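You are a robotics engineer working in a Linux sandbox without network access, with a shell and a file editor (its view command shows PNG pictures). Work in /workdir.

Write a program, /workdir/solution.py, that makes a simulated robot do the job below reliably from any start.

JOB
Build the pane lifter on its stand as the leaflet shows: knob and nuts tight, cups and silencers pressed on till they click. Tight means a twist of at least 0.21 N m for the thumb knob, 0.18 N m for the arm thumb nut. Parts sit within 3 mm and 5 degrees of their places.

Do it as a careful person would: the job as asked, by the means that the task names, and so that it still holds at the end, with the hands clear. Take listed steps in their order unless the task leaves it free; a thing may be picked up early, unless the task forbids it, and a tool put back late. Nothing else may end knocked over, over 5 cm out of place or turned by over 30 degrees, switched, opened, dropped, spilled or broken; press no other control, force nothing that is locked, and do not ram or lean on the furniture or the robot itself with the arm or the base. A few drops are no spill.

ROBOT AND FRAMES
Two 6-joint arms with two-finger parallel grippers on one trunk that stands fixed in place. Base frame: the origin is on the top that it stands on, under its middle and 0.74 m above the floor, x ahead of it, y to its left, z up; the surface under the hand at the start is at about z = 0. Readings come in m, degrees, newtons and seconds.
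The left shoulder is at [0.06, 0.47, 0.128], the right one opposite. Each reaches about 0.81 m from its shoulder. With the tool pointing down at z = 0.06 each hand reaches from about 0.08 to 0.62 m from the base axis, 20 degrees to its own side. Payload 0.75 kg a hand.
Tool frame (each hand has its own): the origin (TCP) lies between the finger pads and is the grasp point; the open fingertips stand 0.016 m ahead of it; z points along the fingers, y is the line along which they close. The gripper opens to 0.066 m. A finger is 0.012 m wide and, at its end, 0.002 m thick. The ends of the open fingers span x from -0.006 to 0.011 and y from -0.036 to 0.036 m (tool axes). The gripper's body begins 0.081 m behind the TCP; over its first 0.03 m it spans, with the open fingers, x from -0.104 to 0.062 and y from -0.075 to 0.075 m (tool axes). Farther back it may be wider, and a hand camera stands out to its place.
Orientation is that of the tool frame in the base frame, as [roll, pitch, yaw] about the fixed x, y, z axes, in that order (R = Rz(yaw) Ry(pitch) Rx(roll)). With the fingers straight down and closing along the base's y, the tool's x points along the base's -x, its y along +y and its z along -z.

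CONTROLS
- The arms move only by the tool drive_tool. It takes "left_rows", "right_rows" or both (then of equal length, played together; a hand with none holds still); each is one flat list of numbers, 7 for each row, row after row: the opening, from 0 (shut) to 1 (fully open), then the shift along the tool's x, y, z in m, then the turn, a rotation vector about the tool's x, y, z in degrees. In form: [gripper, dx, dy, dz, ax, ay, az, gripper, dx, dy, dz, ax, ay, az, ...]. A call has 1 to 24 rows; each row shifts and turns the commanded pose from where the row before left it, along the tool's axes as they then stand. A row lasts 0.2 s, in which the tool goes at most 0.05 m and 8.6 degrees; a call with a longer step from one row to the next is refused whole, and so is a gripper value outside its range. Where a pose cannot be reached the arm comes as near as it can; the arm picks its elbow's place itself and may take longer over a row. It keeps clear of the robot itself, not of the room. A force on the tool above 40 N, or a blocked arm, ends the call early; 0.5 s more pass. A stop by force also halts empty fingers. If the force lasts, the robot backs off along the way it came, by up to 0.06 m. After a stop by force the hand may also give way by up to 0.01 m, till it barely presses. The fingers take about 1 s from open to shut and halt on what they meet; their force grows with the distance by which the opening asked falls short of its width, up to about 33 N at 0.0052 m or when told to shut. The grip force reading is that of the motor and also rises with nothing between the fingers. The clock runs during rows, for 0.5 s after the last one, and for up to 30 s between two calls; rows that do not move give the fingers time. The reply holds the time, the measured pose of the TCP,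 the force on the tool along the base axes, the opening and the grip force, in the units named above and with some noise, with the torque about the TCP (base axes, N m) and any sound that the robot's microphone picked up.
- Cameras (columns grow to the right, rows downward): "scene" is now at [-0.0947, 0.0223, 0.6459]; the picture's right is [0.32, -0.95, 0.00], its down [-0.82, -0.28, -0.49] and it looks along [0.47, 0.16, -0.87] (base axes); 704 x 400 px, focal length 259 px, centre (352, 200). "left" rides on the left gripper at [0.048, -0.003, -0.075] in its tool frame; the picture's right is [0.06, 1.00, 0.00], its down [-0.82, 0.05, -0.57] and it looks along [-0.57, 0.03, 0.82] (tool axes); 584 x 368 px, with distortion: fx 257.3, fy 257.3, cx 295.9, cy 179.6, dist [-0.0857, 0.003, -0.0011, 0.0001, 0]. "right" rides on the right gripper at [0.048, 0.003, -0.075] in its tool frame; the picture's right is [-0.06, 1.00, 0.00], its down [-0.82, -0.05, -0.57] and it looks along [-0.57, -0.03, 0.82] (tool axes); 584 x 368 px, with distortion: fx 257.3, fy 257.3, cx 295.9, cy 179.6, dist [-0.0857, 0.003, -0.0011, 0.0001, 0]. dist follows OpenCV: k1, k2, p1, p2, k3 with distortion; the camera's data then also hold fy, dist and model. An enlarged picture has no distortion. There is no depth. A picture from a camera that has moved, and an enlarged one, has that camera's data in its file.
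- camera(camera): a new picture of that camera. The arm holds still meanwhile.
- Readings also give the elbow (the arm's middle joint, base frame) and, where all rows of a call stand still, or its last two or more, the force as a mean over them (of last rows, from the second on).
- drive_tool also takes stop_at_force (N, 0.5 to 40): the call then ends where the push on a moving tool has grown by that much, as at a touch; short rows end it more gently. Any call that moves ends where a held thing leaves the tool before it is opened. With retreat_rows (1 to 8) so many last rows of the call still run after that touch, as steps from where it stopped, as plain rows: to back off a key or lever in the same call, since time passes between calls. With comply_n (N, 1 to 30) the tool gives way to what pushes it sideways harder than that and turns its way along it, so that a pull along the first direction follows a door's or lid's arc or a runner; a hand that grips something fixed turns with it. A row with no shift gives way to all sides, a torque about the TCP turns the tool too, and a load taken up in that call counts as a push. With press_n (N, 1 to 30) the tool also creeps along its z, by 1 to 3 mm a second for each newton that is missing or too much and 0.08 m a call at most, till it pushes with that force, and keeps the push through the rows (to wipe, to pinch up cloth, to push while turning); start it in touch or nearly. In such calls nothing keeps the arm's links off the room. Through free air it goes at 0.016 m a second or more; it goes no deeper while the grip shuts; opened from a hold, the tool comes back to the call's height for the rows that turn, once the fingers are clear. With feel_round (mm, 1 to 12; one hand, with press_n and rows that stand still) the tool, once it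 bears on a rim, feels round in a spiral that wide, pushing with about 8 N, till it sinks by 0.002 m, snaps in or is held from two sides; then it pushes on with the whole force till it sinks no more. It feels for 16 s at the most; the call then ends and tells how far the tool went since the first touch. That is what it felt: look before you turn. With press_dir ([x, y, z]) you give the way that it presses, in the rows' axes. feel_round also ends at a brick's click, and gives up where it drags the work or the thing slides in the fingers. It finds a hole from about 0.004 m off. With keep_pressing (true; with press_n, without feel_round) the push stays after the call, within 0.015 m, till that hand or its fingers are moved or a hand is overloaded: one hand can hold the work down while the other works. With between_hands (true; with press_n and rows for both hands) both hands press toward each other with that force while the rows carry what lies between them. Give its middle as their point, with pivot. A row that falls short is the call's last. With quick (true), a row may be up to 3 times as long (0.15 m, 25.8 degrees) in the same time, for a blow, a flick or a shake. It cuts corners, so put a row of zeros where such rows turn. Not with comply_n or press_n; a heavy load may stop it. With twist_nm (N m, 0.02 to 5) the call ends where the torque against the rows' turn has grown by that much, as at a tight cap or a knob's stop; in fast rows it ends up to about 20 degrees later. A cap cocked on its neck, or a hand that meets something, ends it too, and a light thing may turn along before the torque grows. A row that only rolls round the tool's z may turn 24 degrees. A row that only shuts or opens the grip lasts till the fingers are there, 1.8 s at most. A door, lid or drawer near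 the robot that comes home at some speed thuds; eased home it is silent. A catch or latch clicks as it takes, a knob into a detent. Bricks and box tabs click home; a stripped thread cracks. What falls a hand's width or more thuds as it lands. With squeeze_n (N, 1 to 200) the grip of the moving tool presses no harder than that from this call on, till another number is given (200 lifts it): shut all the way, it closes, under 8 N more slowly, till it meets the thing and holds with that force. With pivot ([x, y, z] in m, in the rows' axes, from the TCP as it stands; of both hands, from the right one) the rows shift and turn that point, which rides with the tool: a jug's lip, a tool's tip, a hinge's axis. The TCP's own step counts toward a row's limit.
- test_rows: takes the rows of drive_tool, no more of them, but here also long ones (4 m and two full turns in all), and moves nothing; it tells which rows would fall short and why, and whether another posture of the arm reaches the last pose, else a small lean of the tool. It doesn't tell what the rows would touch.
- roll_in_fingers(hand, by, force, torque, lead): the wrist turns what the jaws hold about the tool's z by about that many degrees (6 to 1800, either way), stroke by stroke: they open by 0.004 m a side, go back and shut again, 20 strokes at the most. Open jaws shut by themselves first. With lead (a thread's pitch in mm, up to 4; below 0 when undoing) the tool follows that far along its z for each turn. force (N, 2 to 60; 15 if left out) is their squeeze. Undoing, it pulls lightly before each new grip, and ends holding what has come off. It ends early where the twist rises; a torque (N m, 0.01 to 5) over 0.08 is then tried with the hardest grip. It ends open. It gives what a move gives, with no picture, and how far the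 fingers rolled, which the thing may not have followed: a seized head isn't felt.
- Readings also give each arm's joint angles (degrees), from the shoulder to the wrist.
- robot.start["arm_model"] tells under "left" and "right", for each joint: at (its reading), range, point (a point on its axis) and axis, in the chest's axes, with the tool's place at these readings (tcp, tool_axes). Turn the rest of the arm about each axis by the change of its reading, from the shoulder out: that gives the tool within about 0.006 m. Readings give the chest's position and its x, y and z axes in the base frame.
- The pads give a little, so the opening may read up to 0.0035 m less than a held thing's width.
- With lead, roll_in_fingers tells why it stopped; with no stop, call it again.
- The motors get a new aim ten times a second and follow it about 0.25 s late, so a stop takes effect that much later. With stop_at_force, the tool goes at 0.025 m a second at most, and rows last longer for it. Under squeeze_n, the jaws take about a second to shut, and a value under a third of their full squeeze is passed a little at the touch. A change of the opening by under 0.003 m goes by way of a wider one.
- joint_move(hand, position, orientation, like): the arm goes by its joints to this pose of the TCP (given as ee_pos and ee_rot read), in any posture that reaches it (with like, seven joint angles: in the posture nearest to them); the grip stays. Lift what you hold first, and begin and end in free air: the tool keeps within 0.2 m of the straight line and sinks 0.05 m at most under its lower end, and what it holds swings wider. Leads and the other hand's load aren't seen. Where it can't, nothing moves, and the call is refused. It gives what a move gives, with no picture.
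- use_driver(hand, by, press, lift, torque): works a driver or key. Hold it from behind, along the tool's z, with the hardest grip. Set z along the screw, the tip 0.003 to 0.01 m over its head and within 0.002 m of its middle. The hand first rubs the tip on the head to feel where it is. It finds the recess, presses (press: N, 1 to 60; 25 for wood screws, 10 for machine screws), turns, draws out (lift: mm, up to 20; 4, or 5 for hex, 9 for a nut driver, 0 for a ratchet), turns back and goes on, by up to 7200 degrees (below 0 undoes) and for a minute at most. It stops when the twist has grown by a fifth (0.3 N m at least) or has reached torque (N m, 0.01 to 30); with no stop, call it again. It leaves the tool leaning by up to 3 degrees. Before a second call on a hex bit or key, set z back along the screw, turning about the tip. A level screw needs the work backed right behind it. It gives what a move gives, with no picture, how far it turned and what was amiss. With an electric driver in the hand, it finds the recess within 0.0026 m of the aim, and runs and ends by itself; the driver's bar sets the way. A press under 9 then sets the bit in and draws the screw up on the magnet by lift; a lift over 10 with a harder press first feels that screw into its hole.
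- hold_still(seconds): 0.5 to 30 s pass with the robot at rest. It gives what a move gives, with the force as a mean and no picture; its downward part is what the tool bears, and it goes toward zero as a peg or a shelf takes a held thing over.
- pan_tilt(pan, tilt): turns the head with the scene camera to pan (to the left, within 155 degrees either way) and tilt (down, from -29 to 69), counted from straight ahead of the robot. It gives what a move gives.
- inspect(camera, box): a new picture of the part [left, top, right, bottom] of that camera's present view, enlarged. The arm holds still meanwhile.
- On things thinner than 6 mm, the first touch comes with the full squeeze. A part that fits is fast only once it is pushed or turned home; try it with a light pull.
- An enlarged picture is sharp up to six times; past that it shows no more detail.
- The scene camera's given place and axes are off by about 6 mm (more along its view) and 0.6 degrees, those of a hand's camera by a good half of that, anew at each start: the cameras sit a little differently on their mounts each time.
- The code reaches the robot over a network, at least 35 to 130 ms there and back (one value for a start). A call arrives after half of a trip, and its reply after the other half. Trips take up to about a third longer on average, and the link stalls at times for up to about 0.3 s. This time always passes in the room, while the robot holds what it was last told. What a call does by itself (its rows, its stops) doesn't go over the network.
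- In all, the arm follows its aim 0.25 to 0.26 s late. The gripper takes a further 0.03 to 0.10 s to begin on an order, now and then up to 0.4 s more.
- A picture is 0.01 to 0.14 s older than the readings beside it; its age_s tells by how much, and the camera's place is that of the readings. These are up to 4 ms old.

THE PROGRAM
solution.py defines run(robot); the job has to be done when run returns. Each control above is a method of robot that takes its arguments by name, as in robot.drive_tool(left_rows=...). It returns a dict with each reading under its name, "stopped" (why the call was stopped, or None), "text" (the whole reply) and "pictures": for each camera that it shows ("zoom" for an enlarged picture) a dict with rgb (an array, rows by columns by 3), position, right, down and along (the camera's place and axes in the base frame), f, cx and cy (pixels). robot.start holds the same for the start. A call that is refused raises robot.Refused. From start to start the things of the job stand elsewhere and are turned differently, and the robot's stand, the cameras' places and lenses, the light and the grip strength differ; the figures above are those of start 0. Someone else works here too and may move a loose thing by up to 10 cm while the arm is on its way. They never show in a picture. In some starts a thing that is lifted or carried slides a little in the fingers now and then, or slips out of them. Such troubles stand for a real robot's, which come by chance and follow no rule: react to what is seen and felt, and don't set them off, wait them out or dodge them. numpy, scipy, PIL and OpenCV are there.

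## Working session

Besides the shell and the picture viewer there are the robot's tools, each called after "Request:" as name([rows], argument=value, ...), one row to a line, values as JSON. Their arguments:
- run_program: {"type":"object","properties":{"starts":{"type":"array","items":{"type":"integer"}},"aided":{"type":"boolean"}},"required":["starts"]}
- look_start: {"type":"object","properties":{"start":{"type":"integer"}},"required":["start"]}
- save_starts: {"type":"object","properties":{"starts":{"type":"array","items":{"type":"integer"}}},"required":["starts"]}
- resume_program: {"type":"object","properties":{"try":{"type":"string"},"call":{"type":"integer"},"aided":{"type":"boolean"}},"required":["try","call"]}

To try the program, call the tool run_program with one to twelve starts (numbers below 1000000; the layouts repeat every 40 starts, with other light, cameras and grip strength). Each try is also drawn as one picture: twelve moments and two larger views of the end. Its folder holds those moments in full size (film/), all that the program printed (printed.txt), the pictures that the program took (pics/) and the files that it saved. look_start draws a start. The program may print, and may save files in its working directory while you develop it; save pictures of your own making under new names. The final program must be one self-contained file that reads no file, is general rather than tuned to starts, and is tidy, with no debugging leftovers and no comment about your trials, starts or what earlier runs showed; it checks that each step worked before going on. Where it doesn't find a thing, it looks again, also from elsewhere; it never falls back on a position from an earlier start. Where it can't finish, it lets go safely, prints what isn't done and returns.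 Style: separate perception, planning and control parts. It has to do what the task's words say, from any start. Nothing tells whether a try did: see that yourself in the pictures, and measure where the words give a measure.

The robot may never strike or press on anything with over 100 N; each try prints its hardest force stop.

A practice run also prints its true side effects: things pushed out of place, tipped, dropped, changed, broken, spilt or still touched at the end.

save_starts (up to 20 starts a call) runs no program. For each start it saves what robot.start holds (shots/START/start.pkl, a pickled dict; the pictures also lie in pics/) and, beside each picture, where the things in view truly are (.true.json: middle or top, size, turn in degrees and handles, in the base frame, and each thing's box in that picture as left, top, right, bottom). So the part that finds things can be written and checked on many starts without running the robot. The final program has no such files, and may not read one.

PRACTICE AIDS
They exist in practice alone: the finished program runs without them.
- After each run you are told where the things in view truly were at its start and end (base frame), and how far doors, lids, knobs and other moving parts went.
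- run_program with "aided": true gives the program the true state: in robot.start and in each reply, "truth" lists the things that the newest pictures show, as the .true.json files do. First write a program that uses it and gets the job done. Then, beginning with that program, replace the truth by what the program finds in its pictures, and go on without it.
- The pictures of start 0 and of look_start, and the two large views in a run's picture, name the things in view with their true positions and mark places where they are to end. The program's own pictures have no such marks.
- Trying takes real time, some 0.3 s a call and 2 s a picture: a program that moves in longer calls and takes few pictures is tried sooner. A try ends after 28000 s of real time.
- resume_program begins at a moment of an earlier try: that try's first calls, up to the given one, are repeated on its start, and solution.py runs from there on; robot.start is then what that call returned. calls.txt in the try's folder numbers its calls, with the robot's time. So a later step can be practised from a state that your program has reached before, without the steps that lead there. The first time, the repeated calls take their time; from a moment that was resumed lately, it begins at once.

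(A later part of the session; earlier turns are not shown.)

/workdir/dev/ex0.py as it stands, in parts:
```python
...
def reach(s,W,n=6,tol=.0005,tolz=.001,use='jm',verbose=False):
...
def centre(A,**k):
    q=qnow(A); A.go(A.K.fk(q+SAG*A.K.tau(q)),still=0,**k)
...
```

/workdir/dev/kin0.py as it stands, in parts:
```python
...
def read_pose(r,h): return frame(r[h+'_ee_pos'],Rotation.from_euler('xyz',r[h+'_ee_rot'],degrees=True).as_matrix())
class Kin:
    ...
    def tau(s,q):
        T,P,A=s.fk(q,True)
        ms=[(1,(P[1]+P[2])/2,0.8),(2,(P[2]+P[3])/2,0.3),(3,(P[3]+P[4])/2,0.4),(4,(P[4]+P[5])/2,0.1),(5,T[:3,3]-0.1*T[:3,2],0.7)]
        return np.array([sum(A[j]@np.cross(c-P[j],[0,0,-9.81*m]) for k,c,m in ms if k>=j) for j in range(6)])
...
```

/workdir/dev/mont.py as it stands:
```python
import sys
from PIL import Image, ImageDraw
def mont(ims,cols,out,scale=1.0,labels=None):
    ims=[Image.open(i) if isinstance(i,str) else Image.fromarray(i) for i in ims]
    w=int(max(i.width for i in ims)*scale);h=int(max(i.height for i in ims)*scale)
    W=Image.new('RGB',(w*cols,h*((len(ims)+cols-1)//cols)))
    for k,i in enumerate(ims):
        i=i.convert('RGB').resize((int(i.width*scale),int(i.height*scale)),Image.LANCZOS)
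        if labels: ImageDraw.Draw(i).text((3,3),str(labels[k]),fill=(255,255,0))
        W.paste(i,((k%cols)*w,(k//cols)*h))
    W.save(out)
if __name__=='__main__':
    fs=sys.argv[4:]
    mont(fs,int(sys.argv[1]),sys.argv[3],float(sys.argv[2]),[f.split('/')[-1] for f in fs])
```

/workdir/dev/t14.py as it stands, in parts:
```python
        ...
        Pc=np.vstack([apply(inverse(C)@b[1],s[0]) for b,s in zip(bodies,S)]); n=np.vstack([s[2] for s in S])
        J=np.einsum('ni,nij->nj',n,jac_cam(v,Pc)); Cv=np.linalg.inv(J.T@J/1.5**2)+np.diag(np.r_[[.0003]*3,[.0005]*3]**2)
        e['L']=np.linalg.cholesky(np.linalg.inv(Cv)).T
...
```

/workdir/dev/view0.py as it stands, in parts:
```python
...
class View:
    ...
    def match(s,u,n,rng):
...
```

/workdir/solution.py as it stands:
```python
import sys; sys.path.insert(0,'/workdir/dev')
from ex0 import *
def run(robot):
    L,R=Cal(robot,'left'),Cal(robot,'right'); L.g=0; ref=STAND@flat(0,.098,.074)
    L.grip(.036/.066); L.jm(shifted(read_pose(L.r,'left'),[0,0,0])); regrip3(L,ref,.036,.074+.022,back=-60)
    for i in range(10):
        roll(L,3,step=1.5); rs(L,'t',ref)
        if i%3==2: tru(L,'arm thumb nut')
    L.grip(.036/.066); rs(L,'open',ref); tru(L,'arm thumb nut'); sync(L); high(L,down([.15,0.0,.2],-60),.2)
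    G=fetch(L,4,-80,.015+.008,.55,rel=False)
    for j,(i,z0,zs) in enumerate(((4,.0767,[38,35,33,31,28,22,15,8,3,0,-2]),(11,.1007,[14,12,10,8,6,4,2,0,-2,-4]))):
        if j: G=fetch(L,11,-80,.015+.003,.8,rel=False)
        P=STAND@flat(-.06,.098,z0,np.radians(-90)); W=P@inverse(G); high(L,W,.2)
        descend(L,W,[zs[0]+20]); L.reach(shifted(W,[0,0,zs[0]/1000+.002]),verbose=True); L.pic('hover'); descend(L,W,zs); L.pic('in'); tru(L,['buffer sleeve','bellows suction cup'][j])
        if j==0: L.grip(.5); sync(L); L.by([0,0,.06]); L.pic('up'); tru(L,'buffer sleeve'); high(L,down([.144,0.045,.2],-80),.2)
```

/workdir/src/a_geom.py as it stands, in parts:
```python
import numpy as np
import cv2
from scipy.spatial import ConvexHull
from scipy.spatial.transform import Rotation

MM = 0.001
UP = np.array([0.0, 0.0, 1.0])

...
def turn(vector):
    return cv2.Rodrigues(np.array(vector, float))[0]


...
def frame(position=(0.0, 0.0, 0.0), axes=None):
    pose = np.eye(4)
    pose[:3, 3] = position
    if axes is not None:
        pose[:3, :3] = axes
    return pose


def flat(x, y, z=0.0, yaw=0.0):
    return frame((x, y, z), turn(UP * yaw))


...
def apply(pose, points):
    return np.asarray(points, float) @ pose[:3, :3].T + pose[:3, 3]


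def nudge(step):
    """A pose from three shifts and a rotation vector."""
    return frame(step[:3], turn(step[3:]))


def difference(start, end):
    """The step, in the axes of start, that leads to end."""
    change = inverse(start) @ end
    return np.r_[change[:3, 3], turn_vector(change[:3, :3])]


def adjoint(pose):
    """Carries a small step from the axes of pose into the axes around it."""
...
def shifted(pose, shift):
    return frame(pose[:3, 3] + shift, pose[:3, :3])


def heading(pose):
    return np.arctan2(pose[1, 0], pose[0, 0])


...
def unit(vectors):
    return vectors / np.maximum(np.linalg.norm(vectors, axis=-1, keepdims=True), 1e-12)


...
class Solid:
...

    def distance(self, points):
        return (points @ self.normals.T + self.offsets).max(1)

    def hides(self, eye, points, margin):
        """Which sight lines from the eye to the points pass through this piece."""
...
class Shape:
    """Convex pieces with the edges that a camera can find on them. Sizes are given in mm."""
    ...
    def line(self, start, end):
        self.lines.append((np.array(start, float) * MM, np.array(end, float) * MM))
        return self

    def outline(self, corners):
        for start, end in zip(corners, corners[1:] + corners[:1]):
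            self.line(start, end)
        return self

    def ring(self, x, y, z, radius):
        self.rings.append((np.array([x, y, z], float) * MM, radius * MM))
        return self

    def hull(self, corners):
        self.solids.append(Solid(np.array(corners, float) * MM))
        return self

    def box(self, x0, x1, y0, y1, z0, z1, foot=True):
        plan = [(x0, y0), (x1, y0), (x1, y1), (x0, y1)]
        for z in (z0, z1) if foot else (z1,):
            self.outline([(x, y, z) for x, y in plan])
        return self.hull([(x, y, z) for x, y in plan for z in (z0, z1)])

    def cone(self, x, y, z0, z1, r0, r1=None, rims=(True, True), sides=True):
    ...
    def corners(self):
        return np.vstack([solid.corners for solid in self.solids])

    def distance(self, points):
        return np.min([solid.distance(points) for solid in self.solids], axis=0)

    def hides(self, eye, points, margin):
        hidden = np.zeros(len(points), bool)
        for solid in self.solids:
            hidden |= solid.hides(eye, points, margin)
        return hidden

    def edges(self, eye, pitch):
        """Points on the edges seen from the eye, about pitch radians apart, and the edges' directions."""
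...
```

```bash
cd /workdir; python3 - <<'EOF'
s=open('src/a_geom.py').read()
s=s.replace('''import numpy as np
import cv2
from scipy.spatial import ConvexHull
from scipy.spatial.transform import Rotation

MM = 0.001
UP''','''"""Builds the pane lifter on its stand with two arms.

Geometry and models come first, then perception (World), planning (Planner), control (Hand) and the job (Job).
Lengths are in metres and angles in radians, unless a comment says otherwise.
"""
import math
from dataclasses import dataclass, field

import cv2
import numpy as np
from scipy.spatial import ConvexHull
from scipy.spatial.transform import Rotation

MM = 0.001
DEGREE = math.pi / 180
UP''')
s=s.replace('''def flat(x, y, z=0.0, yaw=0.0):
    return frame((x, y, z), turn(UP * yaw))
''','''def about_y(angle):
    cos, sin = math.cos(angle), math.sin(angle)
    return np.array([[cos, 0, sin], [0, 1, 0], [-sin, 0, cos]])


def about_z(angle):
    cos, sin = math.cos(angle), math.sin(angle)
    return np.array([[cos, -sin, 0], [sin, cos, 0], [0, 0, 1]])


def flat(x, y, z=0.0, yaw=0.0):
    return frame((x, y, z), about_z(yaw))
''')
s=s.replace('''def heading(pose):
    return np.arctan2(pose[1, 0], pose[0, 0])
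''','''def turned(pose, rotation, point):
    """The pose turned by a rotation matrix about a point."""
    return frame(point - rotation @ point, rotation) @ pose


def heading(pose):
    return math.atan2(pose[1, 0], pose[0, 0])


def tilt(pose):
    return math.acos(np.clip(pose[2, 2], -1, 1))


def scatter(shift, spin, point=(0.0, 0.0, 0.0)):
    """The covariance of a pose that may shift (mm, per axis) and turn about a point (degrees, per axis)."""
    spread = adjoint(frame(point)) * np.r_[np.ones(3) * shift * MM, np.ones(3) * spin * DEGREE]
    return spread @ spread.T
''')
s=s.replace('''    def distance(self, points):
        return (points @ self.normals.T + self.offsets).max(1)

''','''    def skin(self, spacing):
        """Points that cover the surface, no farther apart than the spacing."""
        points = []
        for a, b, c in self.corners[ConvexHull(self.corners).simplices]:
            count = math.ceil(max(np.linalg.norm([b - a, c - a, c - b], axis=1)) / spacing * 2)
            points += [a + (i * (b - a) + j * (c - a)) / count for i in range(count + 1) for j in range(count + 1 - i)]
        points = np.array(points)
        kept = np.unique(np.round(points / spacing), axis=0, return_index=True)[1]
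        return np.vstack([self.corners, points[kept]])

''')
s=s.replace('''    def distance(self, points):
        return np.min([solid.distance(points) for solid in self.solids], axis=0)

''','''    def skin(self, spacing):
        return np.vstack([solid.skin(spacing) for solid in self.solids])

''')
open('src/a_geom2.py','w').write(s)
EOF
mkdir -p parts && mv src/a_geom2.py parts/a_geom.py
cat > parts/b_models.py <<'EOF'
# ======================================================================================
# Models of the parts, the furniture and the gripper (mm, z up from the underside)
# ======================================================================================

@dataclass(eq=False)
class Kind:
    name: str
    shape: Shape
    colour: str
    painted: int                     # so many of the shape's first solids have that colour
    shade: tuple = (-9.0, 9.0)       # range of its brightness, as a logarithm of the table's
    count: int = 0                   # so many belong to the lifter
    is_round: bool = False
    grip_height: float = 0.0         # where on its axis the fingers hold it
    bite: float = 0.0                # how far the fingertips go past that point
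    grip_width: float = 0.0
    rests: dict = field(default_factory=lambda: {"upright": np.eye(4)})

    def __post_init__(self):
        self.middle = np.mean([solid.middle for solid in self.shape.solids[:self.painted]], axis=0)
        self.radius = np.linalg.norm(self.shape.corners - self.middle, axis=1).max()
        self.grip_point = UP * self.grip_height * MM
        self.width = self.grip_width * MM
        self.skin = self.shape.skin(6 * MM) if self.count else None

    def may_rest(self, **turns):
        """Adds other ways to lie on the table, each a rotation vector in degrees."""
        for name, vector in turns.items():
            pose = frame(axes=turn(np.radians(vector)))
            foot = apply(pose, self.middle) * (1, 1, 0) + UP * apply(pose, self.shape.corners)[:, 2].min()
            self.rests[name] = shifted(pose, -foot)
        return self


def stand_shape():
    shape = Shape().box(-59.8, 59.8, -74.8, 74.8, 0, 6.9)
    shape.outline([(-54, -40.6, 6.9), (-39.3, -40.6, 6.9), (-39.3, 40.6, 6.9), (-54, 40.6, 6.9)])
    shape.cone(0, 0, 6.9, 34, 20, rims=(False, False), sides=False).cone(0, 0, 34, 49.4, 34)
    shape.cone(0, 0, 49.4, 92.6, 3.6, rims=(False, False))
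    for side in (-1, 1):
        shape.cone(0, 22 * side, 49.4, 64, 2.4, rims=(False, False))
        for end in (-1, 1):
            shape.ring(47.4 * end, 62.5 * side, 8.3, 4.8).ring(47.4 * end, 62.5 * side, 8.3, 2)
    return shape


def beam_shape():
    shape = Shape().box(-117.8, 117.8, -16, 16, 0, 11.7).ring(0, 0, 11.7, 4.45)
    for end in (-1, 1):
        shape.ring(22 * end, 0, 11.7, 2.9).cone(STUD * end, 0, 11.7, 36, 2.7, rims=(False, True))
        for near, far in ((78, 84.5), (111.4, 117.8)):
            shape.box(near * end, far * end, -16, 16, 11.7, 15.3, foot=False)
    return shape


def ejector_shape():
    shape = Shape().box(-52.9, 52.9, -15.9, 15.9, 0, 22).ring(0, 0, 22, 4.4)
    for end in (-1, 1):
        shape.ring(22.1 * end, 0, 22, 2.95).ring(PORT * end, 0, 22, 4.17)
    return shape


def cross_arm_shape():
    shape = Shape().box(-72.9, 72.9, -12, 12, 0, 11.5).ring(0, 0, 11.5, 3.3)
    for end in (-1, 1):
        shape.cone(POST * end, 0, 11.5, 14.8, 8.9, sides=False).cone(POST * end, 0, 14.8, 50, 3.85, rims=(False, True))
    return shape


def thumb_shape(radius, height, hub, neck, bore):
    shape = Shape().cone(0, 0, neck, height, radius).cone(0, 0, 0, neck, hub, rims=(True, False))
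    return shape.ring(0, 0, height, bore).ring(0, 0, 0, bore)


def silencer_shape():
    shape = Shape().cone(0, 0, 9.2, 30, 7.9, rims=(True, False)).cone(0, 0, 0, 9.2, 3.9, rims=(True, False))
    return shape.cone(0, 0, 30, 31, 7.9, 6.9, rims=(True, False), sides=False)


def cup_shape():
    shape = Shape().cone(0, 0, 19.5, 29.5, 10.4, 19.8, rims=(False, False))
    shape.cone(0, 0, 29.5, 31, 19.8, rims=(False, True), sides=False)
    shape.cone(0, 0, 14.6, 19.5, 14.2, 10.4, rims=(True, False)).cone(0, 0, 12, 14.6, 10.4, 14.2, rims=(False, False))
    return shape.cone(0, 0, 0, 12, 9.9, rims=(True, False)).ring(0, 0, 0, 4.2)


def leaflet_shape():
    """A sheet that leans back from its foot on the y axis, cut in strips so that each has a height of its own."""
    shape = Shape().outline([(0, -210, 0), (0, 210, 0), (135, 210, 265), (135, -210, 265)])
    for low in np.arange(8) / 8:
        shape.hull([(135 * s + x, y, 265 * s) for s in (low, low + 1 / 8) for y in (-210, 210) for x in (0, 6)])
    return shape.hull([(135, y, z) for y in (-200, 200) for z in (0, 255)] + [(195, y, 0) for y in (-200, 200)])


def finger_shape(width):
    """Both fingers in the tool frame; each section is (z, x from, x to, y from, y to), y counted from the opening."""
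    sections = [(15, -0.4, 9.3, 0, 2), (-25, -15.5, 17.4, 4.2, 19.3), (-47, -25, 28, 6.5, 27), (-81, -27, 28, 8, 28)]
    shape, half = Shape(), width / MM / 2
    for side in (-1, 1):
        for pair in zip(sections, sections[1:]):
            shape.hull([(x, side * (half + y), z) for z, *span in pair for x in span[:2] for y in span[2:]])
        shape.line((9.3, side * half, 15), (-0.4, side * half, 15))
        shape.line((-0.4, side * half, 15), (-22.7, side * (half + 6.3), -45))
        shape.line((9.3, side * (half + 2), 15), (17.4, side * (half + 19.3), -25))
    return shape


STUD, PORT, POST = 97.8, 41.2, 60.0      # mm from the middle: the beam's studs, the ejector's ports, an arm's posts
BLACK, METAL, WHITE = (-9.0, -0.75), (-0.9, 0.5), (-0.3, 9.0)
FLIP = {"inverted": (0, 180, 0)}

STAND = Kind("stand", stand_shape(), "neutral", 1, BLACK)
LEAFLET = Kind("leaflet", leaflet_shape(), "neutral", 8, WHITE)
HOLDER = Kind("holder", Shape().box(-45, 45, -15, 15, 0, 12), "neutral", 1, BLACK)
BEAM = Kind("main beam", beam_shape(), "neutral", 1, METAL, 1, False, 6, 3.5, 32)
EJECTOR = Kind("ejector", ejector_shape(), "blue", 1, count=1, grip_height=10, bite=4, grip_width=32)
CROSS_ARM = Kind("cross arm", cross_arm_shape(), "red", 1, count=2, grip_height=8, bite=2, grip_width=24)
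KNOB = Kind("thumb knob", thumb_shape(15.8, 19, 10, 7.6, 4.1), "neutral", 1, BLACK, 1, True, 12, 3, 31)
NUT = Kind("thumb nut", thumb_shape(13, 16, 9, 6.9, 3.25), "neutral", 1, METAL, 2, True, 11, 3, 25)
SILENCER = Kind("silencer", silencer_shape(), "neutral", 1, WHITE, 2, True, 17, 3, 15.5)
SLEEVE = Kind("sleeve", Shape().cone(0, 0, 0, 24, 8.85).ring(0, 0, 24, 4.4).ring(0, 0, 0, 4.4), "yellow", 1,
              count=4, is_round=True, grip_height=12, bite=3, grip_width=17)
CUP = Kind("suction cup", cup_shape(), "neutral", 4, BLACK, 4, True, 30, 20, 35)

KNOB.may_rest(lying=(0, 52, 0), edge=(0, 90, 0), **FLIP)
NUT.may_rest(lying=(0, 60, 0), edge=(0, 90, 0), **FLIP)
SILENCER.may_rest(lying=(0, 90, 0), **FLIP)
SLEEVE.may_rest(lying=(0, 90, 0))
CUP.may_rest(lying=(0, 71, 0), **FLIP)
EJECTOR.may_rest(lying=(90, 0, 0))
CROSS_ARM.may_rest(lying=(90, 0, 0))
BEAM.may_rest(lying=(90, 0, 0))
KINDS = (STAND, HOLDER, BEAM, EJECTOR, CROSS_ARM, KNOB, NUT, SILENCER, SLEEVE, CUP)

GRIPPER_BODY = (Shape().box(-28, 28, -75, 75, -106, -81).box(38, 62, -11, 11, -92, -70).box(28, 50, -11, 11, -106, -85)
                .box(-104, -28, -28, 28, -150, -102).box(-32, 28, -28, 28, -215, -106))
POLE = Kind("pole", Shape().cone(0, 0, 0, 16, 54).cone(0, 0, 16, 60, 42).cone(0, 0, 60, 560, 27), "neutral", 3)
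ARM_BASE = Kind("arm base", Shape().cone(0, 0, 0, 20, 108).cone(0, 0, 20, 82, 72).cone(0, 0, 82, 165, 58)
                .box(-200, -60, -52, 52, 0, 62), "neutral", 4)
FINGERTIP = 15 * MM                      # the fingertips stand so far ahead of the TCP
PAD_MIDDLE = 3.8 * MM                    # and the middle of their pads so far along the tool's x
FULL_OPENING = 66 * MM


class Linkage:
    """The kinematics of one arm: waist, shoulder, elbow and a wrist whose three axes meet in a point."""

    MASSES = np.array([0.8, 0.3, 0.5, 0.7])      # upper arm, elbow, forearm and hand, in kg

    def __init__(self, model, chest):
        real = [0, 1, 3, 4, 5, 6]
        points = np.array(model["point"])[real] + chest
        self.shoulder = points[1]
        self.upper = np.linalg.norm(points[2] - points[1])
        self.fore = np.linalg.norm(points[4] - points[2])
        self.hand = np.linalg.norm(np.add(model["tcp"], chest) - points[4])
        self.crank = math.acos((points[2, 2] - points[1, 2]) / self.upper) - math.radians(model["at"][1])
        mirror = np.sign(model["axis"][0][2])
        self.signs = np.array([mirror, 1, 1, mirror, 1, mirror])
        self.low, self.high = np.radians(model["range"])[real].T

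    def from_readings(self, degrees):
        return np.radians(np.delete(degrees, 2)) * self.signs

    def to_readings(self, joints):
        return np.insert(np.degrees(joints * self.signs), 2, 0.0).tolist()

    def chain(self, joints):
        """The tool's pose, and a point on each joint's axis with that axis."""
        waist = about_z(joints[0])
        elbow = self.shoulder + self.upper * waist @ about_y(joints[1] + self.crank)[:, 2]
        forearm = waist @ about_y(joints[1] + joints[2])
        wrist = elbow + self.fore * forearm[:, 2]
        hand = forearm @ about_z(joints[3]) @ about_y(joints[4])
        points = np.array([self.shoulder, self.shoulder, elbow, wrist, wrist, wrist])
        axes = np.array([UP, waist[:, 1], waist[:, 1], forearm[:, 2], hand[:, 1], hand[:, 2]])
        return frame(wrist + self.hand * hand[:, 2], hand @ about_z(joints[5])), points, axes

    def forward(self, joints):
        return self.chain(joints)[0]

    def stretch(self, pose):
        """How far the wrist lies from the shoulder, as a share of the arm's length."""
        return np.linalg.norm(pose[:3, 3] - self.hand * pose[:3, 2] - self.shoulder) / (self.upper + self.fore)

    def inverse(self, pose):
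        """The joint angles for a pose of the tool, elbow up, or None where it lies out of reach."""
        x, y, z = pose[:3, 3] - self.hand * pose[:3, 2] - self.shoulder
        span = math.hypot(x, y, z)
        cosine = (span ** 2 - self.upper ** 2 - self.fore ** 2) / (2 * self.upper * self.fore)
        if abs(cosine) >= 1:
            return None
        bend = math.acos(cosine)
        upper = math.acos(z / span) - math.atan2(self.fore * math.sin(bend), self.upper + self.fore * cosine)
        waist = math.atan2(y, x)
        rest = (about_z(waist) @ about_y(upper + bend)).T @ pose[:3, :3]
        return np.array([waist, upper - self.crank, bend + self.crank, math.atan2(rest[1, 2], rest[0, 2]),
                         math.acos(np.clip(rest[2, 2], -1, 1)), math.atan2(rest[2, 1], -rest[2, 0])])

    def allows(self, joints, margin=0.0):
        return joints is not None and np.all(joints > self.low + margin) and np.all(joints < self.high - margin)

    def weight(self, joints):
        """The torque of the arm's own weight about each joint."""
        pose, points, axes = self.chain(joints)
        shoulder, elbow, wrist = points[0], points[2], points[3]
        places = np.array([(shoulder + elbow) / 2, (2 * elbow + wrist) / 3, (elbow + 4 * wrist) / 5,
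                           (wrist + pose[:3, 3]) / 2])
        borne = np.array([[1, 1, 1, 1]] * 2 + [[0, 1, 1, 1]] + [[0, 0, 0, 1]] * 3) * self.MASSES
        lever = borne @ places - borne.sum(1)[:, None] * points
        return 9.81 * (lever[:, 0] * axes[:, 1] - lever[:, 1] * axes[:, 0])
EOF
cat > build.py <<'EOF'
import glob,sys
def build(hook=None,out='solution.py'):
    s='\n\n'.join(open(f).read() for f in sorted(glob.glob('/workdir/parts/*.py')))
    open('/workdir/dev/prog.py','w').write(s)
    if hook: s+='\n\n'+open(hook).read()
    if out: open('/workdir/'+out,'w').write(s)
if __name__=='__main__':
    a=sys.argv[1:]
    build(a[0] if a and a[0] not in('none','final') else None, None if not a or a[0]=='none' else 'solution.py')
EOF
python3 build.py; python3 - <<'EOF'
import sys,pickle,time; sys.path.insert(0,'/workdir/dev')
t=time.time(); from prog import *; print(time.time()-t)
from kin0 import Kin, read_pose
for s in (1,3,9,11):
    S=pickle.load(open(f'shots/{s}/start.pkl','rb'))
    for h in('left','right'):
        K=Linkage(S['arm_model'][h],np.array(S['chest position'])); T=read_pose(S,h); q=K.inverse(T)
        print(np.degrees(q-K.from_readings(S[h+'_joint angles'])),np.abs(K.forward(q)-T).max(),K.upper,K.fore,K.hand,np.degrees(K.crank).round(2),K.weight(q),Kin(S['arm_model'][h]).tau(q*K.signs))
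EOF
```

```text
2.5886380672454834
[-0.05 -0.04  0.07  0.   -0.12 -0.05] 1.1102230246251565e-16 0.30587090414094636 0.29994489493905374 0.19981566505156695 11.24 [ 0.    4.24  3.52 -0.   -0.01  0.  ] [ 0.    4.34  3.62 -0.   -0.01  0.  ]
[ 0.    0.07 -0.07 -0.02 -0.01 -0.01] 2.8275992658421956e-16 0.3058667847282539 0.29997319880282636 0.19972385936587544 11.24 [ 0.    4.61  3.51  0.   -0.01 -0.  ] [ 0.    4.7   3.61  0.   -0.01  0.  ]
[-0.01 -0.08  0.06  0.04 -0.11  0.  ] 2.220446049250313e-16 0.30585473676240493 0.29998929980917655 0.19972253252950703 11.23 [ 0.    6.36  3.45 -0.   -0.01  0.  ] [ 0.    6.45  3.55 -0.   -0.01 -0.  ]
[ 0.04  0.06 -0.07 -0.06 -0.03  0.03] 2.220446049250313e-16 0.3059143017251727 0.29997214870717587 0.199722282182034 11.22 [ 0.    5.35  3.5   0.   -0.01 -0.  ] [ 0.    5.45  3.59  0.   -0.01  0.  ]
[ 0.01  0.02 -0.03  0.01  0.04 -0.08] 1.1102230246251565e-16 0.3059065543593337 0.29998088272421625 0.19972976743590323 11.21 [ 0.    6.4   3.35 -0.   -0.01  0.  ] [ 0.    6.49  3.44  0.   -0.01  0.  ]
[ 0.01  0.02  0.05  0.   -0.07  0.1 ] 1.1102230246251565e-16 0.3058696617842312 0.29996883171422994 0.19972468550482184 11.22 [ 0.    4.27  3.49  0.   -0.01  0.  ] [ 0.    4.37  3.59  0.   -0.01  0.  ]
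[  0.07 -15.77  15.72   0.     0.05  -0.03] 1.1102230246251565e-16 0.3058833437766757 0.2999444948653 0.19971326946399928 26.97 [ 0.    2.56  3.35 -0.   -0.01 -0.  ] [ 0.    1.15  3.44 -0.   -0.01  0.  ]
[ -0.   -26.41  26.32   0.07   0.03   0.02] 2.220446049250313e-16 0.30588182358551474 0.3000907029549566 0.19980970947378912 37.62 [ 0.    1.94  3.24 -0.   -0.01  0.  ] [ 0.   -0.3   3.33 -0.   -0.01  0.  ]
```

```bash
cd /workdir; python3 - <<'EOF'
s=open('parts/b_models.py').read()
s=s.replace('''        self.crank = math.acos((points[2, 2] - points[1, 2]) / self.upper) - math.radians(model["at"][1])
''','''        upper = points[2] - points[1]
        self.crank = math.atan2(np.cross(UP, upper) @ model["axis"][1], upper[2]) - math.radians(model["at"][1])
''')
s=s.replace('''        self.skin = self.shape.skin(6 * MM) if self.count else None
''','''        self.skin = self.shape.skin(6 * MM) if self.count else None
        inside = np.vstack([solid.middle + 0.6 * (solid.skin(self.radius / 3) - solid.middle)
                            for solid in self.shape.solids[:self.painted]])
        self.core = inside[::len(inside) // 60 + 1]
''')
open('parts/b_models.py','w').write(s)
s=open('parts/a_geom.py').read()
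s=s.replace('''            points += [a + (i * (b - a) + j * (c - a)) / count for i in range(count + 1) for j in range(count + 1 - i)]
        points = np.array(points)
''','''            i, j = np.triu_indices(count + 1)
            points.append(a + (np.outer(i, b - a) + np.outer(count - j, c - a)) / count)
        points = np.vstack(points)
''')
open('parts/a_geom.py','w').write(s)
EOF
cat > parts/c_vision.py <<'EOF'
# ======================================================================================
# Perception: one picture
# ======================================================================================

def camera_pose(picture):
    axes = np.c_[picture["right"], picture["down"], picture["along"]]
    return frame(picture["position"], Rotation.from_matrix(axes).as_matrix())


class View:
    """A picture freed of distortion, with its colours judged against the green of the table."""

    def __init__(self, picture):
        self.given_pose = camera_pose(picture)
        self.focal = picture["f"]
        self.centre = np.array([picture["cx"], picture["cy"]]) - 0.5
        self.size = np.array(picture["rgb"].shape[1::-1])
        self.rgb = self.undistorted(picture)
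        smooth = cv2.GaussianBlur(self.rgb.astype(np.float32), (0, 0), 0.8)
        logs = np.log(smooth + 6)
        cast = (logs[..., 0] + logs[..., 2]) / 2 - logs[..., 1]
        warmth = (logs[..., 0] - logs[..., 2]) / 2
        shade = logs.mean(2)
        green = (cast < -0.13) & (cast > -0.4) & (np.abs(warmth) < 0.22) & (shade > 4.1)
        if green.sum() < 200:
            green = cast <= np.quantile(cast, 0.05)
        level = np.median(shade[green])
        cast, warmth, self.shade = cast - np.median(cast[green]), warmth - np.median(warmth[green]), shade - level
        plain = np.abs(warmth) < 0.28
        self.colours = {"red": (warmth >= 0.28) & (cast > 0.3), "yellow": (warmth >= 0.28) & (cast < 0.15),
                        "blue": warmth <= -0.28, "neutral": plain & ((cast > 0.115) | (self.shade < -0.95))}
        self.table = plain & ~self.colours["neutral"]
        tones = np.sqrt(smooth * (160 / math.exp(level)) + 6)
        self.tones = (2 * tones - tones.mean(2, keepdims=True)).astype(np.float32)

    def undistorted(self, picture):
        if "dist" not in picture:
            return picture["rgb"]
        ideal = np.array([[self.focal, 0, self.centre[0]], [0, self.focal, self.centre[1]], [0, 0, 1]])
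        lens = ideal.copy()
        lens[1, 1] = picture.get("fy", self.focal)
        maps = cv2.initUndistortRectifyMap(lens, np.array(picture["dist"], float), None, ideal,
                                           tuple(self.size.tolist()), cv2.CV_32FC1)
        return cv2.remap(picture["rgb"], *maps, cv2.INTER_CUBIC, borderMode=cv2.BORDER_REPLICATE)

    def project(self, points):
        return points[..., :2] / np.maximum(points[..., 2:], 4 * MM) * self.focal + self.centre

    def contains(self, points, border=3):
        pixels = self.project(points)
        return (points[:, 2] > 20 * MM) & np.all((pixels > border) & (pixels < self.size - 1 - border), axis=1)

    def on_level(self, camera, pixels, height):
        """Where the sight lines through the pixels meet a level plane."""
        rays = np.c_[(np.atleast_2d(pixels) - self.centre) / self.focal, np.ones(np.size(pixels) // 2)] @ camera[:3, :3].T
        return camera[:3, 3] + rays * (height - camera[2, 3]) / np.minimum(rays[:, 2:], -0.05)

    def motion(self, pose, points):
        """How the pixels of a shape's points move with a small step of its pose."""
        seen = apply(pose, points)
        slopes = np.zeros((len(points), 2, 3))
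        slopes[:, 0, 0] = slopes[:, 1, 1] = 1
        slopes[:, :, 2] = -seen[:, :2] / seen[:, 2:]
        slopes = slopes * (self.focal / seen[:, 2, None, None]) @ pose[:3, :3]
        return np.concatenate([slopes, np.cross(points[:, None], slopes)], axis=2)

    def paint(self, mask, solids, pose, corner=(0, 0)):
        """Fills the outline of the solids in a mask whose top left pixel is the given corner of the picture."""
        for solid in solids:
            points = apply(pose, solid.corners)
            if points[:, 2].max() > 20 * MM:
                pixels = np.clip(self.project(points) - corner, -2e4, 2e4)
                cv2.fillConvexPoly(mask, cv2.convexHull(np.round(pixels * 8).astype(np.int32)), 1, shift=3)
        return mask

    def nearest_edges(self, pixels, normals, reach):
        """The distance along each normal to the likeliest edge within reach, and how clear that edge is."""
        steps = np.arange(-math.ceil(reach) - 1, math.ceil(reach) + 1.1, 0.5)
        across = pixels[:, None] + steps[:, None] * normals[:, None]
        profile = 0
        for side in (-1.2, 0, 1.2):
            grid = (across + side * normals[:, None, ::-1] * (-1, 1)).astype(np.float32)
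            profile = profile + cv2.remap(self.tones, grid, None, cv2.INTER_CUBIC, borderMode=cv2.BORDER_REPLICATE) / 3
        slope, steps = np.linalg.norm(profile[:, 2:] - profile[:, :-2], axis=2), steps[1:-1]
        peaks = np.zeros(slope.shape, bool)
        peaks[:, 1:-1] = (slope[:, 1:-1] >= slope[:, 2:]) & (slope[:, 1:-1] > slope[:, :-2])
        merit = peaks * slope / (slope + 0.8) * np.exp(-(steps / reach) ** 2)
        best = np.clip(merit.argmax(1), 1, len(steps) - 2)
        before, top, after = (slope[np.arange(len(pixels)), best + k] for k in (-1, 0, 1))
        offsets = steps[best] + 0.25 * np.clip((before - after) / np.minimum(before - 2 * top + after, -1e-6), -1, 1)
        return offsets, peaks.any(1) * np.clip((top - 0.15) / 0.6, 0, 1)

    def edge_maps(self, low, high, blur):
        """For eight directions, how near each pixel of a window is to an edge that faces that way."""
        window = self.tones[low[1]:high[1], low[0]:high[0]]
        dx, dy = (cv2.Sobel(window, cv2.CV_32F, *order) / 8 for order in ((1, 0), (0, 1)))
        xx, xy, yy = (dx * dx).sum(2), (dx * dy).sum(2), (dy * dy).sum(2)
        maps = []
        for angle in np.arange(8) * math.pi / 8:
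            cos, sin = math.cos(angle), math.sin(angle)
            energy = np.maximum(cos * cos * xx + 2 * cos * sin * xy + sin * sin * yy, 0)
            strength = (energy / (energy + 0.15) * (energy / (xx + yy + 1e-9)) ** 4).astype(np.float32)
            maps.append(cv2.GaussianBlur(cv2.dilate(strength, np.ones((blur, blur), np.uint8)), (0, 0), blur / 3))
        return np.array(maps)


@dataclass
class Match:
    pose: np.ndarray          # of the shape, in the camera's frame
    information: np.ndarray   # what the edges tell about a step of that pose
    quality: float            # the share of the expected edge points that were found
    points: int


class Matcher:
    """Lays a shape on a picture by its edges. Poses are in the camera's frame; screens are (shape, pose, margin)."""

    ENOUGH = 10

    def __init__(self, view, shape, screens=()):
        self.view, self.shape, self.screens = view, shape, screens

    def visible(self, pose, points):
        seen = apply(pose, points)
        shown = self.view.contains(seen)
        for shape, place, margin in self.screens:
            if shown.any():
                back = inverse(place)
                shown[shown] = ~shape.hides(back[:3, 3], apply(back, seen[shown]), margin)
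        return shown

    def samples(self, pose, spacing=3.5):
        """Edge points of the shape that should show, their pixels and the edges' normals in the picture."""
        points, tangents = self.shape.edges(inverse(pose)[:3, 3], spacing / self.view.focal)
        shown = self.visible(pose, points)
        points, tangents = points[shown], tangents[shown]
        pixels = self.view.project(apply(pose, points))
        along = unit(self.view.project(apply(pose, points + 0.1 * MM * tangents)) - pixels)
        return points, pixels, along[:, ::-1] * (1, -1)

    def search(self, pose, covariance):
        """Tries a grid of poses along the three ways in which the outline may have moved most."""
        points, pixels, normals = self.samples(pose)
        if len(points) < self.ENOUGH:
            return None
        every = len(points) // 160 + 1
        points, pixels, normals = points[::every], pixels[::every], normals[::every]
        root = np.linalg.cholesky(covariance)
        motion = self.view.motion(pose, points).reshape(-1, 6) @ root
        _, spreads, ways = np.linalg.svd(motion, full_matrices=False)
        spreads, ways = spreads[:3] / math.sqrt(len(points)), ways[:3]
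        if spreads[0] < 1.2:
            return pose
        step = max(1.5, np.prod(np.maximum(spreads, 1.5)) ** (1 / 3) / 4, spreads[0] / 16)
        axes = [np.arange(-int(3 * spread / step), int(3 * spread / step) + 1) * step / spread for spread in spreads]
        grid = np.stack(np.meshgrid(*axes), -1).reshape(-1, 3)
        grid = grid[(grid ** 2).sum(1) < 10]
        moved = np.round(pixels.ravel() + grid @ ways @ motion.T).astype(np.int32).reshape(len(grid), -1, 2)
        moved = np.clip(moved, 0, self.view.size - 1)
        low, high = np.maximum(moved.min((0, 1)) - 4, 0), moved.max((0, 1)) + 5
        maps = self.view.edge_maps(low, high, round(step))
        facing = np.round(np.arctan2(normals[:, 1], normals[:, 0]) * 8 / math.pi).astype(int) % 8
        scores = maps[facing, moved[..., 1] - low[1], moved[..., 0] - low[0]].mean(1) - 0.006 * (grid ** 2).sum(1)
        return pose @ nudge(root @ (grid[scores.argmax()] @ ways))

    def fit(self, expected, covariance):
        """The best pose near the expected one, or None where too little of the shape shows."""
        pose = self.search(expected, covariance)
        if pose is None:
            return None
        prior = np.linalg.inv(covariance)
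        for reach in (3, 2, 2) if pose is expected else (5, 3, 2, 2):
            points, pixels, normals = self.samples(pose)
            if len(points) < self.ENOUGH:
                return None
            offsets, clarity = self.view.nearest_edges(pixels, normals, reach)
            targets = pixels + normals * offsets[:, None]
            for _ in range(3):
                errors = ((targets - self.view.project(apply(pose, points))) * normals).sum(1)
                slopes = np.einsum("ni,nij->nj", normals, self.view.motion(pose, points))
                weights = 3 / (1 + len(points) / 80) * clarity / (1 + (3 * errors / reach) ** 2) ** 2
                information = slopes.T @ (slopes * weights[:, None])
                pull = slopes.T @ (weights * errors) + prior @ difference(pose, expected)
                pose = pose @ nudge(np.linalg.solve(information + prior, pull))
        return Match(pose, information, np.mean((np.abs(errors) < 1) & (clarity > 0.25)), len(points))

    def colour_share(self, kind, pose):
        """How much of the thing's place in the picture has its colour, or None where that place is hidden."""
        shown = self.visible(pose, kind.core)
        if shown.mean() < 0.5:
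            return None
        columns, rows = np.round(self.view.project(apply(pose, kind.core[shown]))).astype(int).T
        return self.view.colours[kind.colour][rows, columns].mean()


@dataclass
class Sighting:
    kind: Kind
    rest: str
    pose: np.ndarray          # in the base frame
    score: float
    match: Match = None


class Finder:
    """Finds things that lie on the table: patches of colour are compared with each kind's outline, then its edges."""

    def __init__(self, view, camera, screens):
        self.view, self.camera, self.screens = view, camera, screens
        self.to_camera = inverse(camera)
        self.taken = np.zeros(view.size[::-1], np.uint8)
        for shape, pose, _ in screens:
            view.paint(self.taken, shape.solids, pose)

    def patches(self):
        """Connected patches of one colour with table around them, as (area, colour, corner, mask)."""
        free = cv2.dilate(self.taken, np.ones((3, 3), np.uint8)) == 0
        neutral, dark = self.view.colours["neutral"], self.view.shade < -0.6
        masks = list(self.view.colours.items()) + [("neutral", neutral & dark), ("neutral", neutral & ~dark)]
        for colour, mask in masks:
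            mask = cv2.morphologyEx((mask & free).astype(np.uint8), cv2.MORPH_OPEN, np.ones((3, 3), np.uint8))
            _, labels, boxes, _ = cv2.connectedComponentsWithStats(mask)
            for label, (left, top, width, height, area) in enumerate(boxes[1:], 1):
                low, high = np.array([left, top]), np.array([left + width, top + height])
                if area < 20 or low.min() < 1 or np.any(high >= self.view.size):
                    continue
                border = max(width, height) // 2 + 4
                low, high = np.maximum(low - border, 0), high + border
                window = np.s_[low[1]:high[1], low[0]:high[0]]
                patch = (labels[window] == label).astype(np.uint8)
                cv2.drawContours(patch, cv2.findContours(patch, cv2.RETR_EXTERNAL, cv2.CHAIN_APPROX_SIMPLE)[0], -1, 1, -1)
                around = cv2.dilate(patch, np.ones((9, 9), np.uint8)) > patch
                if self.view.table[window][around].mean() > 0.3:
                    yield area, colour, low, patch

    def overlap(self, kind, pose, corner, patch):
        solids = kind.shape.solids if kind.is_round else kind.shape.solids[:kind.painted]
        outline = self.view.paint(np.zeros_like(patch), solids, self.to_camera @ pose, corner)
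        return (outline & patch).sum() / (outline | patch).sum()

    def best_outline(self, kind, rest, corner, patch):
        """The place and turn in which the kind, resting that way, covers the patch best."""
        pixels = np.argwhere(patch)[:, ::-1] + corner
        middle = apply(kind.rests[rest], kind.middle)
        spots = self.view.on_level(self.camera, pixels[::len(pixels) // 200 + 1], middle[2])
        size = math.sqrt(len(pixels)) / self.view.focal * np.linalg.norm(spots.mean(0) - self.camera[:3, 3])
        if not 0.4 < size / kind.radius < 2.6:
            return None
        way = np.linalg.eigh(np.cov(spots[:, :2].T))[1][:, 1]
        upright = abs(kind.rests[rest][2, 2]) > 0.99
        turns = np.arange(1 if upright and kind.is_round else 12) * math.pi / 6
        poses = [flat(*spots.mean(0)[:2], 0, math.atan2(way[1], way[0]) + yaw) @ kind.rests[rest] for yaw in turns]
        return max((Sighting(kind, rest, pose, self.overlap(kind, pose, corner, patch)) for pose in poses),
                   key=lambda sighting: sighting.score)

    def confirm(self, sighting, corner, patch):
        """Fits the sighting's edges and scores it by outline, edges and brightness."""
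        kind = sighting.kind
        pixel = np.linalg.norm(sighting.pose[:3, 3] - self.camera[:3, 3]) / self.view.focal / MM
        slack = pixel + 0.06 * kind.radius / MM
        covariance = table_scatter(kind.rests[sighting.rest], (slack, slack, 0.3), (0.5, 0.5, 6))
        sighting.match = Matcher(self.view, kind.shape, self.screens).fit(self.to_camera @ sighting.pose, covariance)
        if sighting.match is None:
            sighting.score = 0
            return sighting
        sighting.pose = self.camera @ sighting.match.pose
        shade = np.median(self.view.shade[tuple((np.argwhere(patch) + corner[::-1]).T)])
        sighting.score = (self.overlap(kind, sighting.pose, corner, patch) + 0.6 * sighting.match.quality
                          - abs(shade - np.clip(shade, *kind.shade)) + 0.08 * (sighting.rest == "upright"))
        return sighting

    def find(self, kinds, wanted):
        """Sightings of the given kinds whose places pass the test `wanted`."""
        sightings = []
        for _, colour, corner, patch in self.patches():
            if not wanted(self.view.on_level(self.camera, np.argwhere(patch).mean(0)[::-1] + corner, 10 * MM)[0]):
                continue
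            guesses = [self.best_outline(kind, rest, corner, patch)
                       for kind in kinds if kind.colour == colour for rest in kind.rests]
            guesses = sorted((guess for guess in guesses if guess and guess.score > 0.45), key=lambda guess: -guess.score)
            sightings += [self.confirm(guess, corner, patch) for guess in guesses[:6] if guess.score > guesses[0].score - 0.25]
        found = []
        for sighting in sorted(sightings, key=lambda sighting: -sighting.score - sighting.kind.radius):
            outline = self.view.paint(np.zeros_like(self.taken), sighting.kind.shape.solids, sighting.match.pose) \
                if sighting.score > 0.95 else None
            if outline is not None and self.taken[outline > 0].mean() < 0.4:
                self.taken |= outline
                found.append(sighting)
        return found

    def find_leaflet(self):
        """The leaflet is the largest white patch; the two corners that are nearest and outermost are its foot."""
        paper = (self.view.colours["neutral"] & (self.view.shade > 0.05) & (self.taken == 0)).astype(np.uint8)
        _, labels, boxes, _ = cv2.connectedComponentsWithStats(cv2.morphologyEx(paper, cv2.MORPH_OPEN, np.ones((2, 2))))
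        beside_table = cv2.dilate(self.view.table.astype(np.uint8), np.ones((7, 7), np.uint8)) > 0
        for label in np.argsort(-boxes[1:, 4])[:6] + 1:
            spots = self.view.on_level(self.camera, np.argwhere((labels == label) & beside_table)[:, ::-1], 0)[:, :2]
            if len(spots) > 50:
                left, right = spots[np.argmax(spots @ (-1, 0.7))], spots[np.argmax(spots @ (-1, -0.7))]
                if abs(np.linalg.norm(left - right) - 0.42) < 0.05:
                    pose = flat(*(left + right) / 2, 0, math.atan2(right[0] - left[0], left[1] - right[1]))
                    return Sighting(LEAFLET, "upright", pose, 1.0)
        return None


def table_scatter(rest, shift, spin):
    """The covariance, in its own axes, of a thing that rests that way and may shift and turn in the table's axes."""
    back = adjoint(inverse(rest))
    return back @ scatter(np.array(shift), np.array(spin)) @ back.T
EOF
python3 build.py; cat > dev/v1.py <<'EOF'
import sys,pickle,time,json; sys.path.insert(0,'/workdir/dev')
from prog import *
from mont import mont
def classes(v):
    im=np.zeros((*v.size[::-1],3),np.uint8); im[v.table]=(0,90,0)
    for k,c in dict(red=(255,0,0),yellow=(255,255,0),blue=(0,0,255),neutral=(200,200,200)).items(): im[v.colours[k]]=c
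    im[v.colours['neutral']&(v.shade<-.6)]=(60,60,60); im[v.colours['neutral']&(v.shade>.05)]=255
    return im
if __name__=='__main__':
    ims=[]
    for s in (2,11,16):
        S=pickle.load(open(f'shots/{s}/start.pkl','rb'))
        for c in('scene','right'):
            t=time.time(); v=View(S['pictures'][c]); print(time.time()-t); ims+=[classes(v)]
    mont(ims,2,'pics/b.png',1)
EOF
python3 dev/v1.py
```

```text
0.07325077056884766
0.03630518913269043
0.05320930480957031
0.04662299156188965
0.04937171936035156
0.035559892654418945
```

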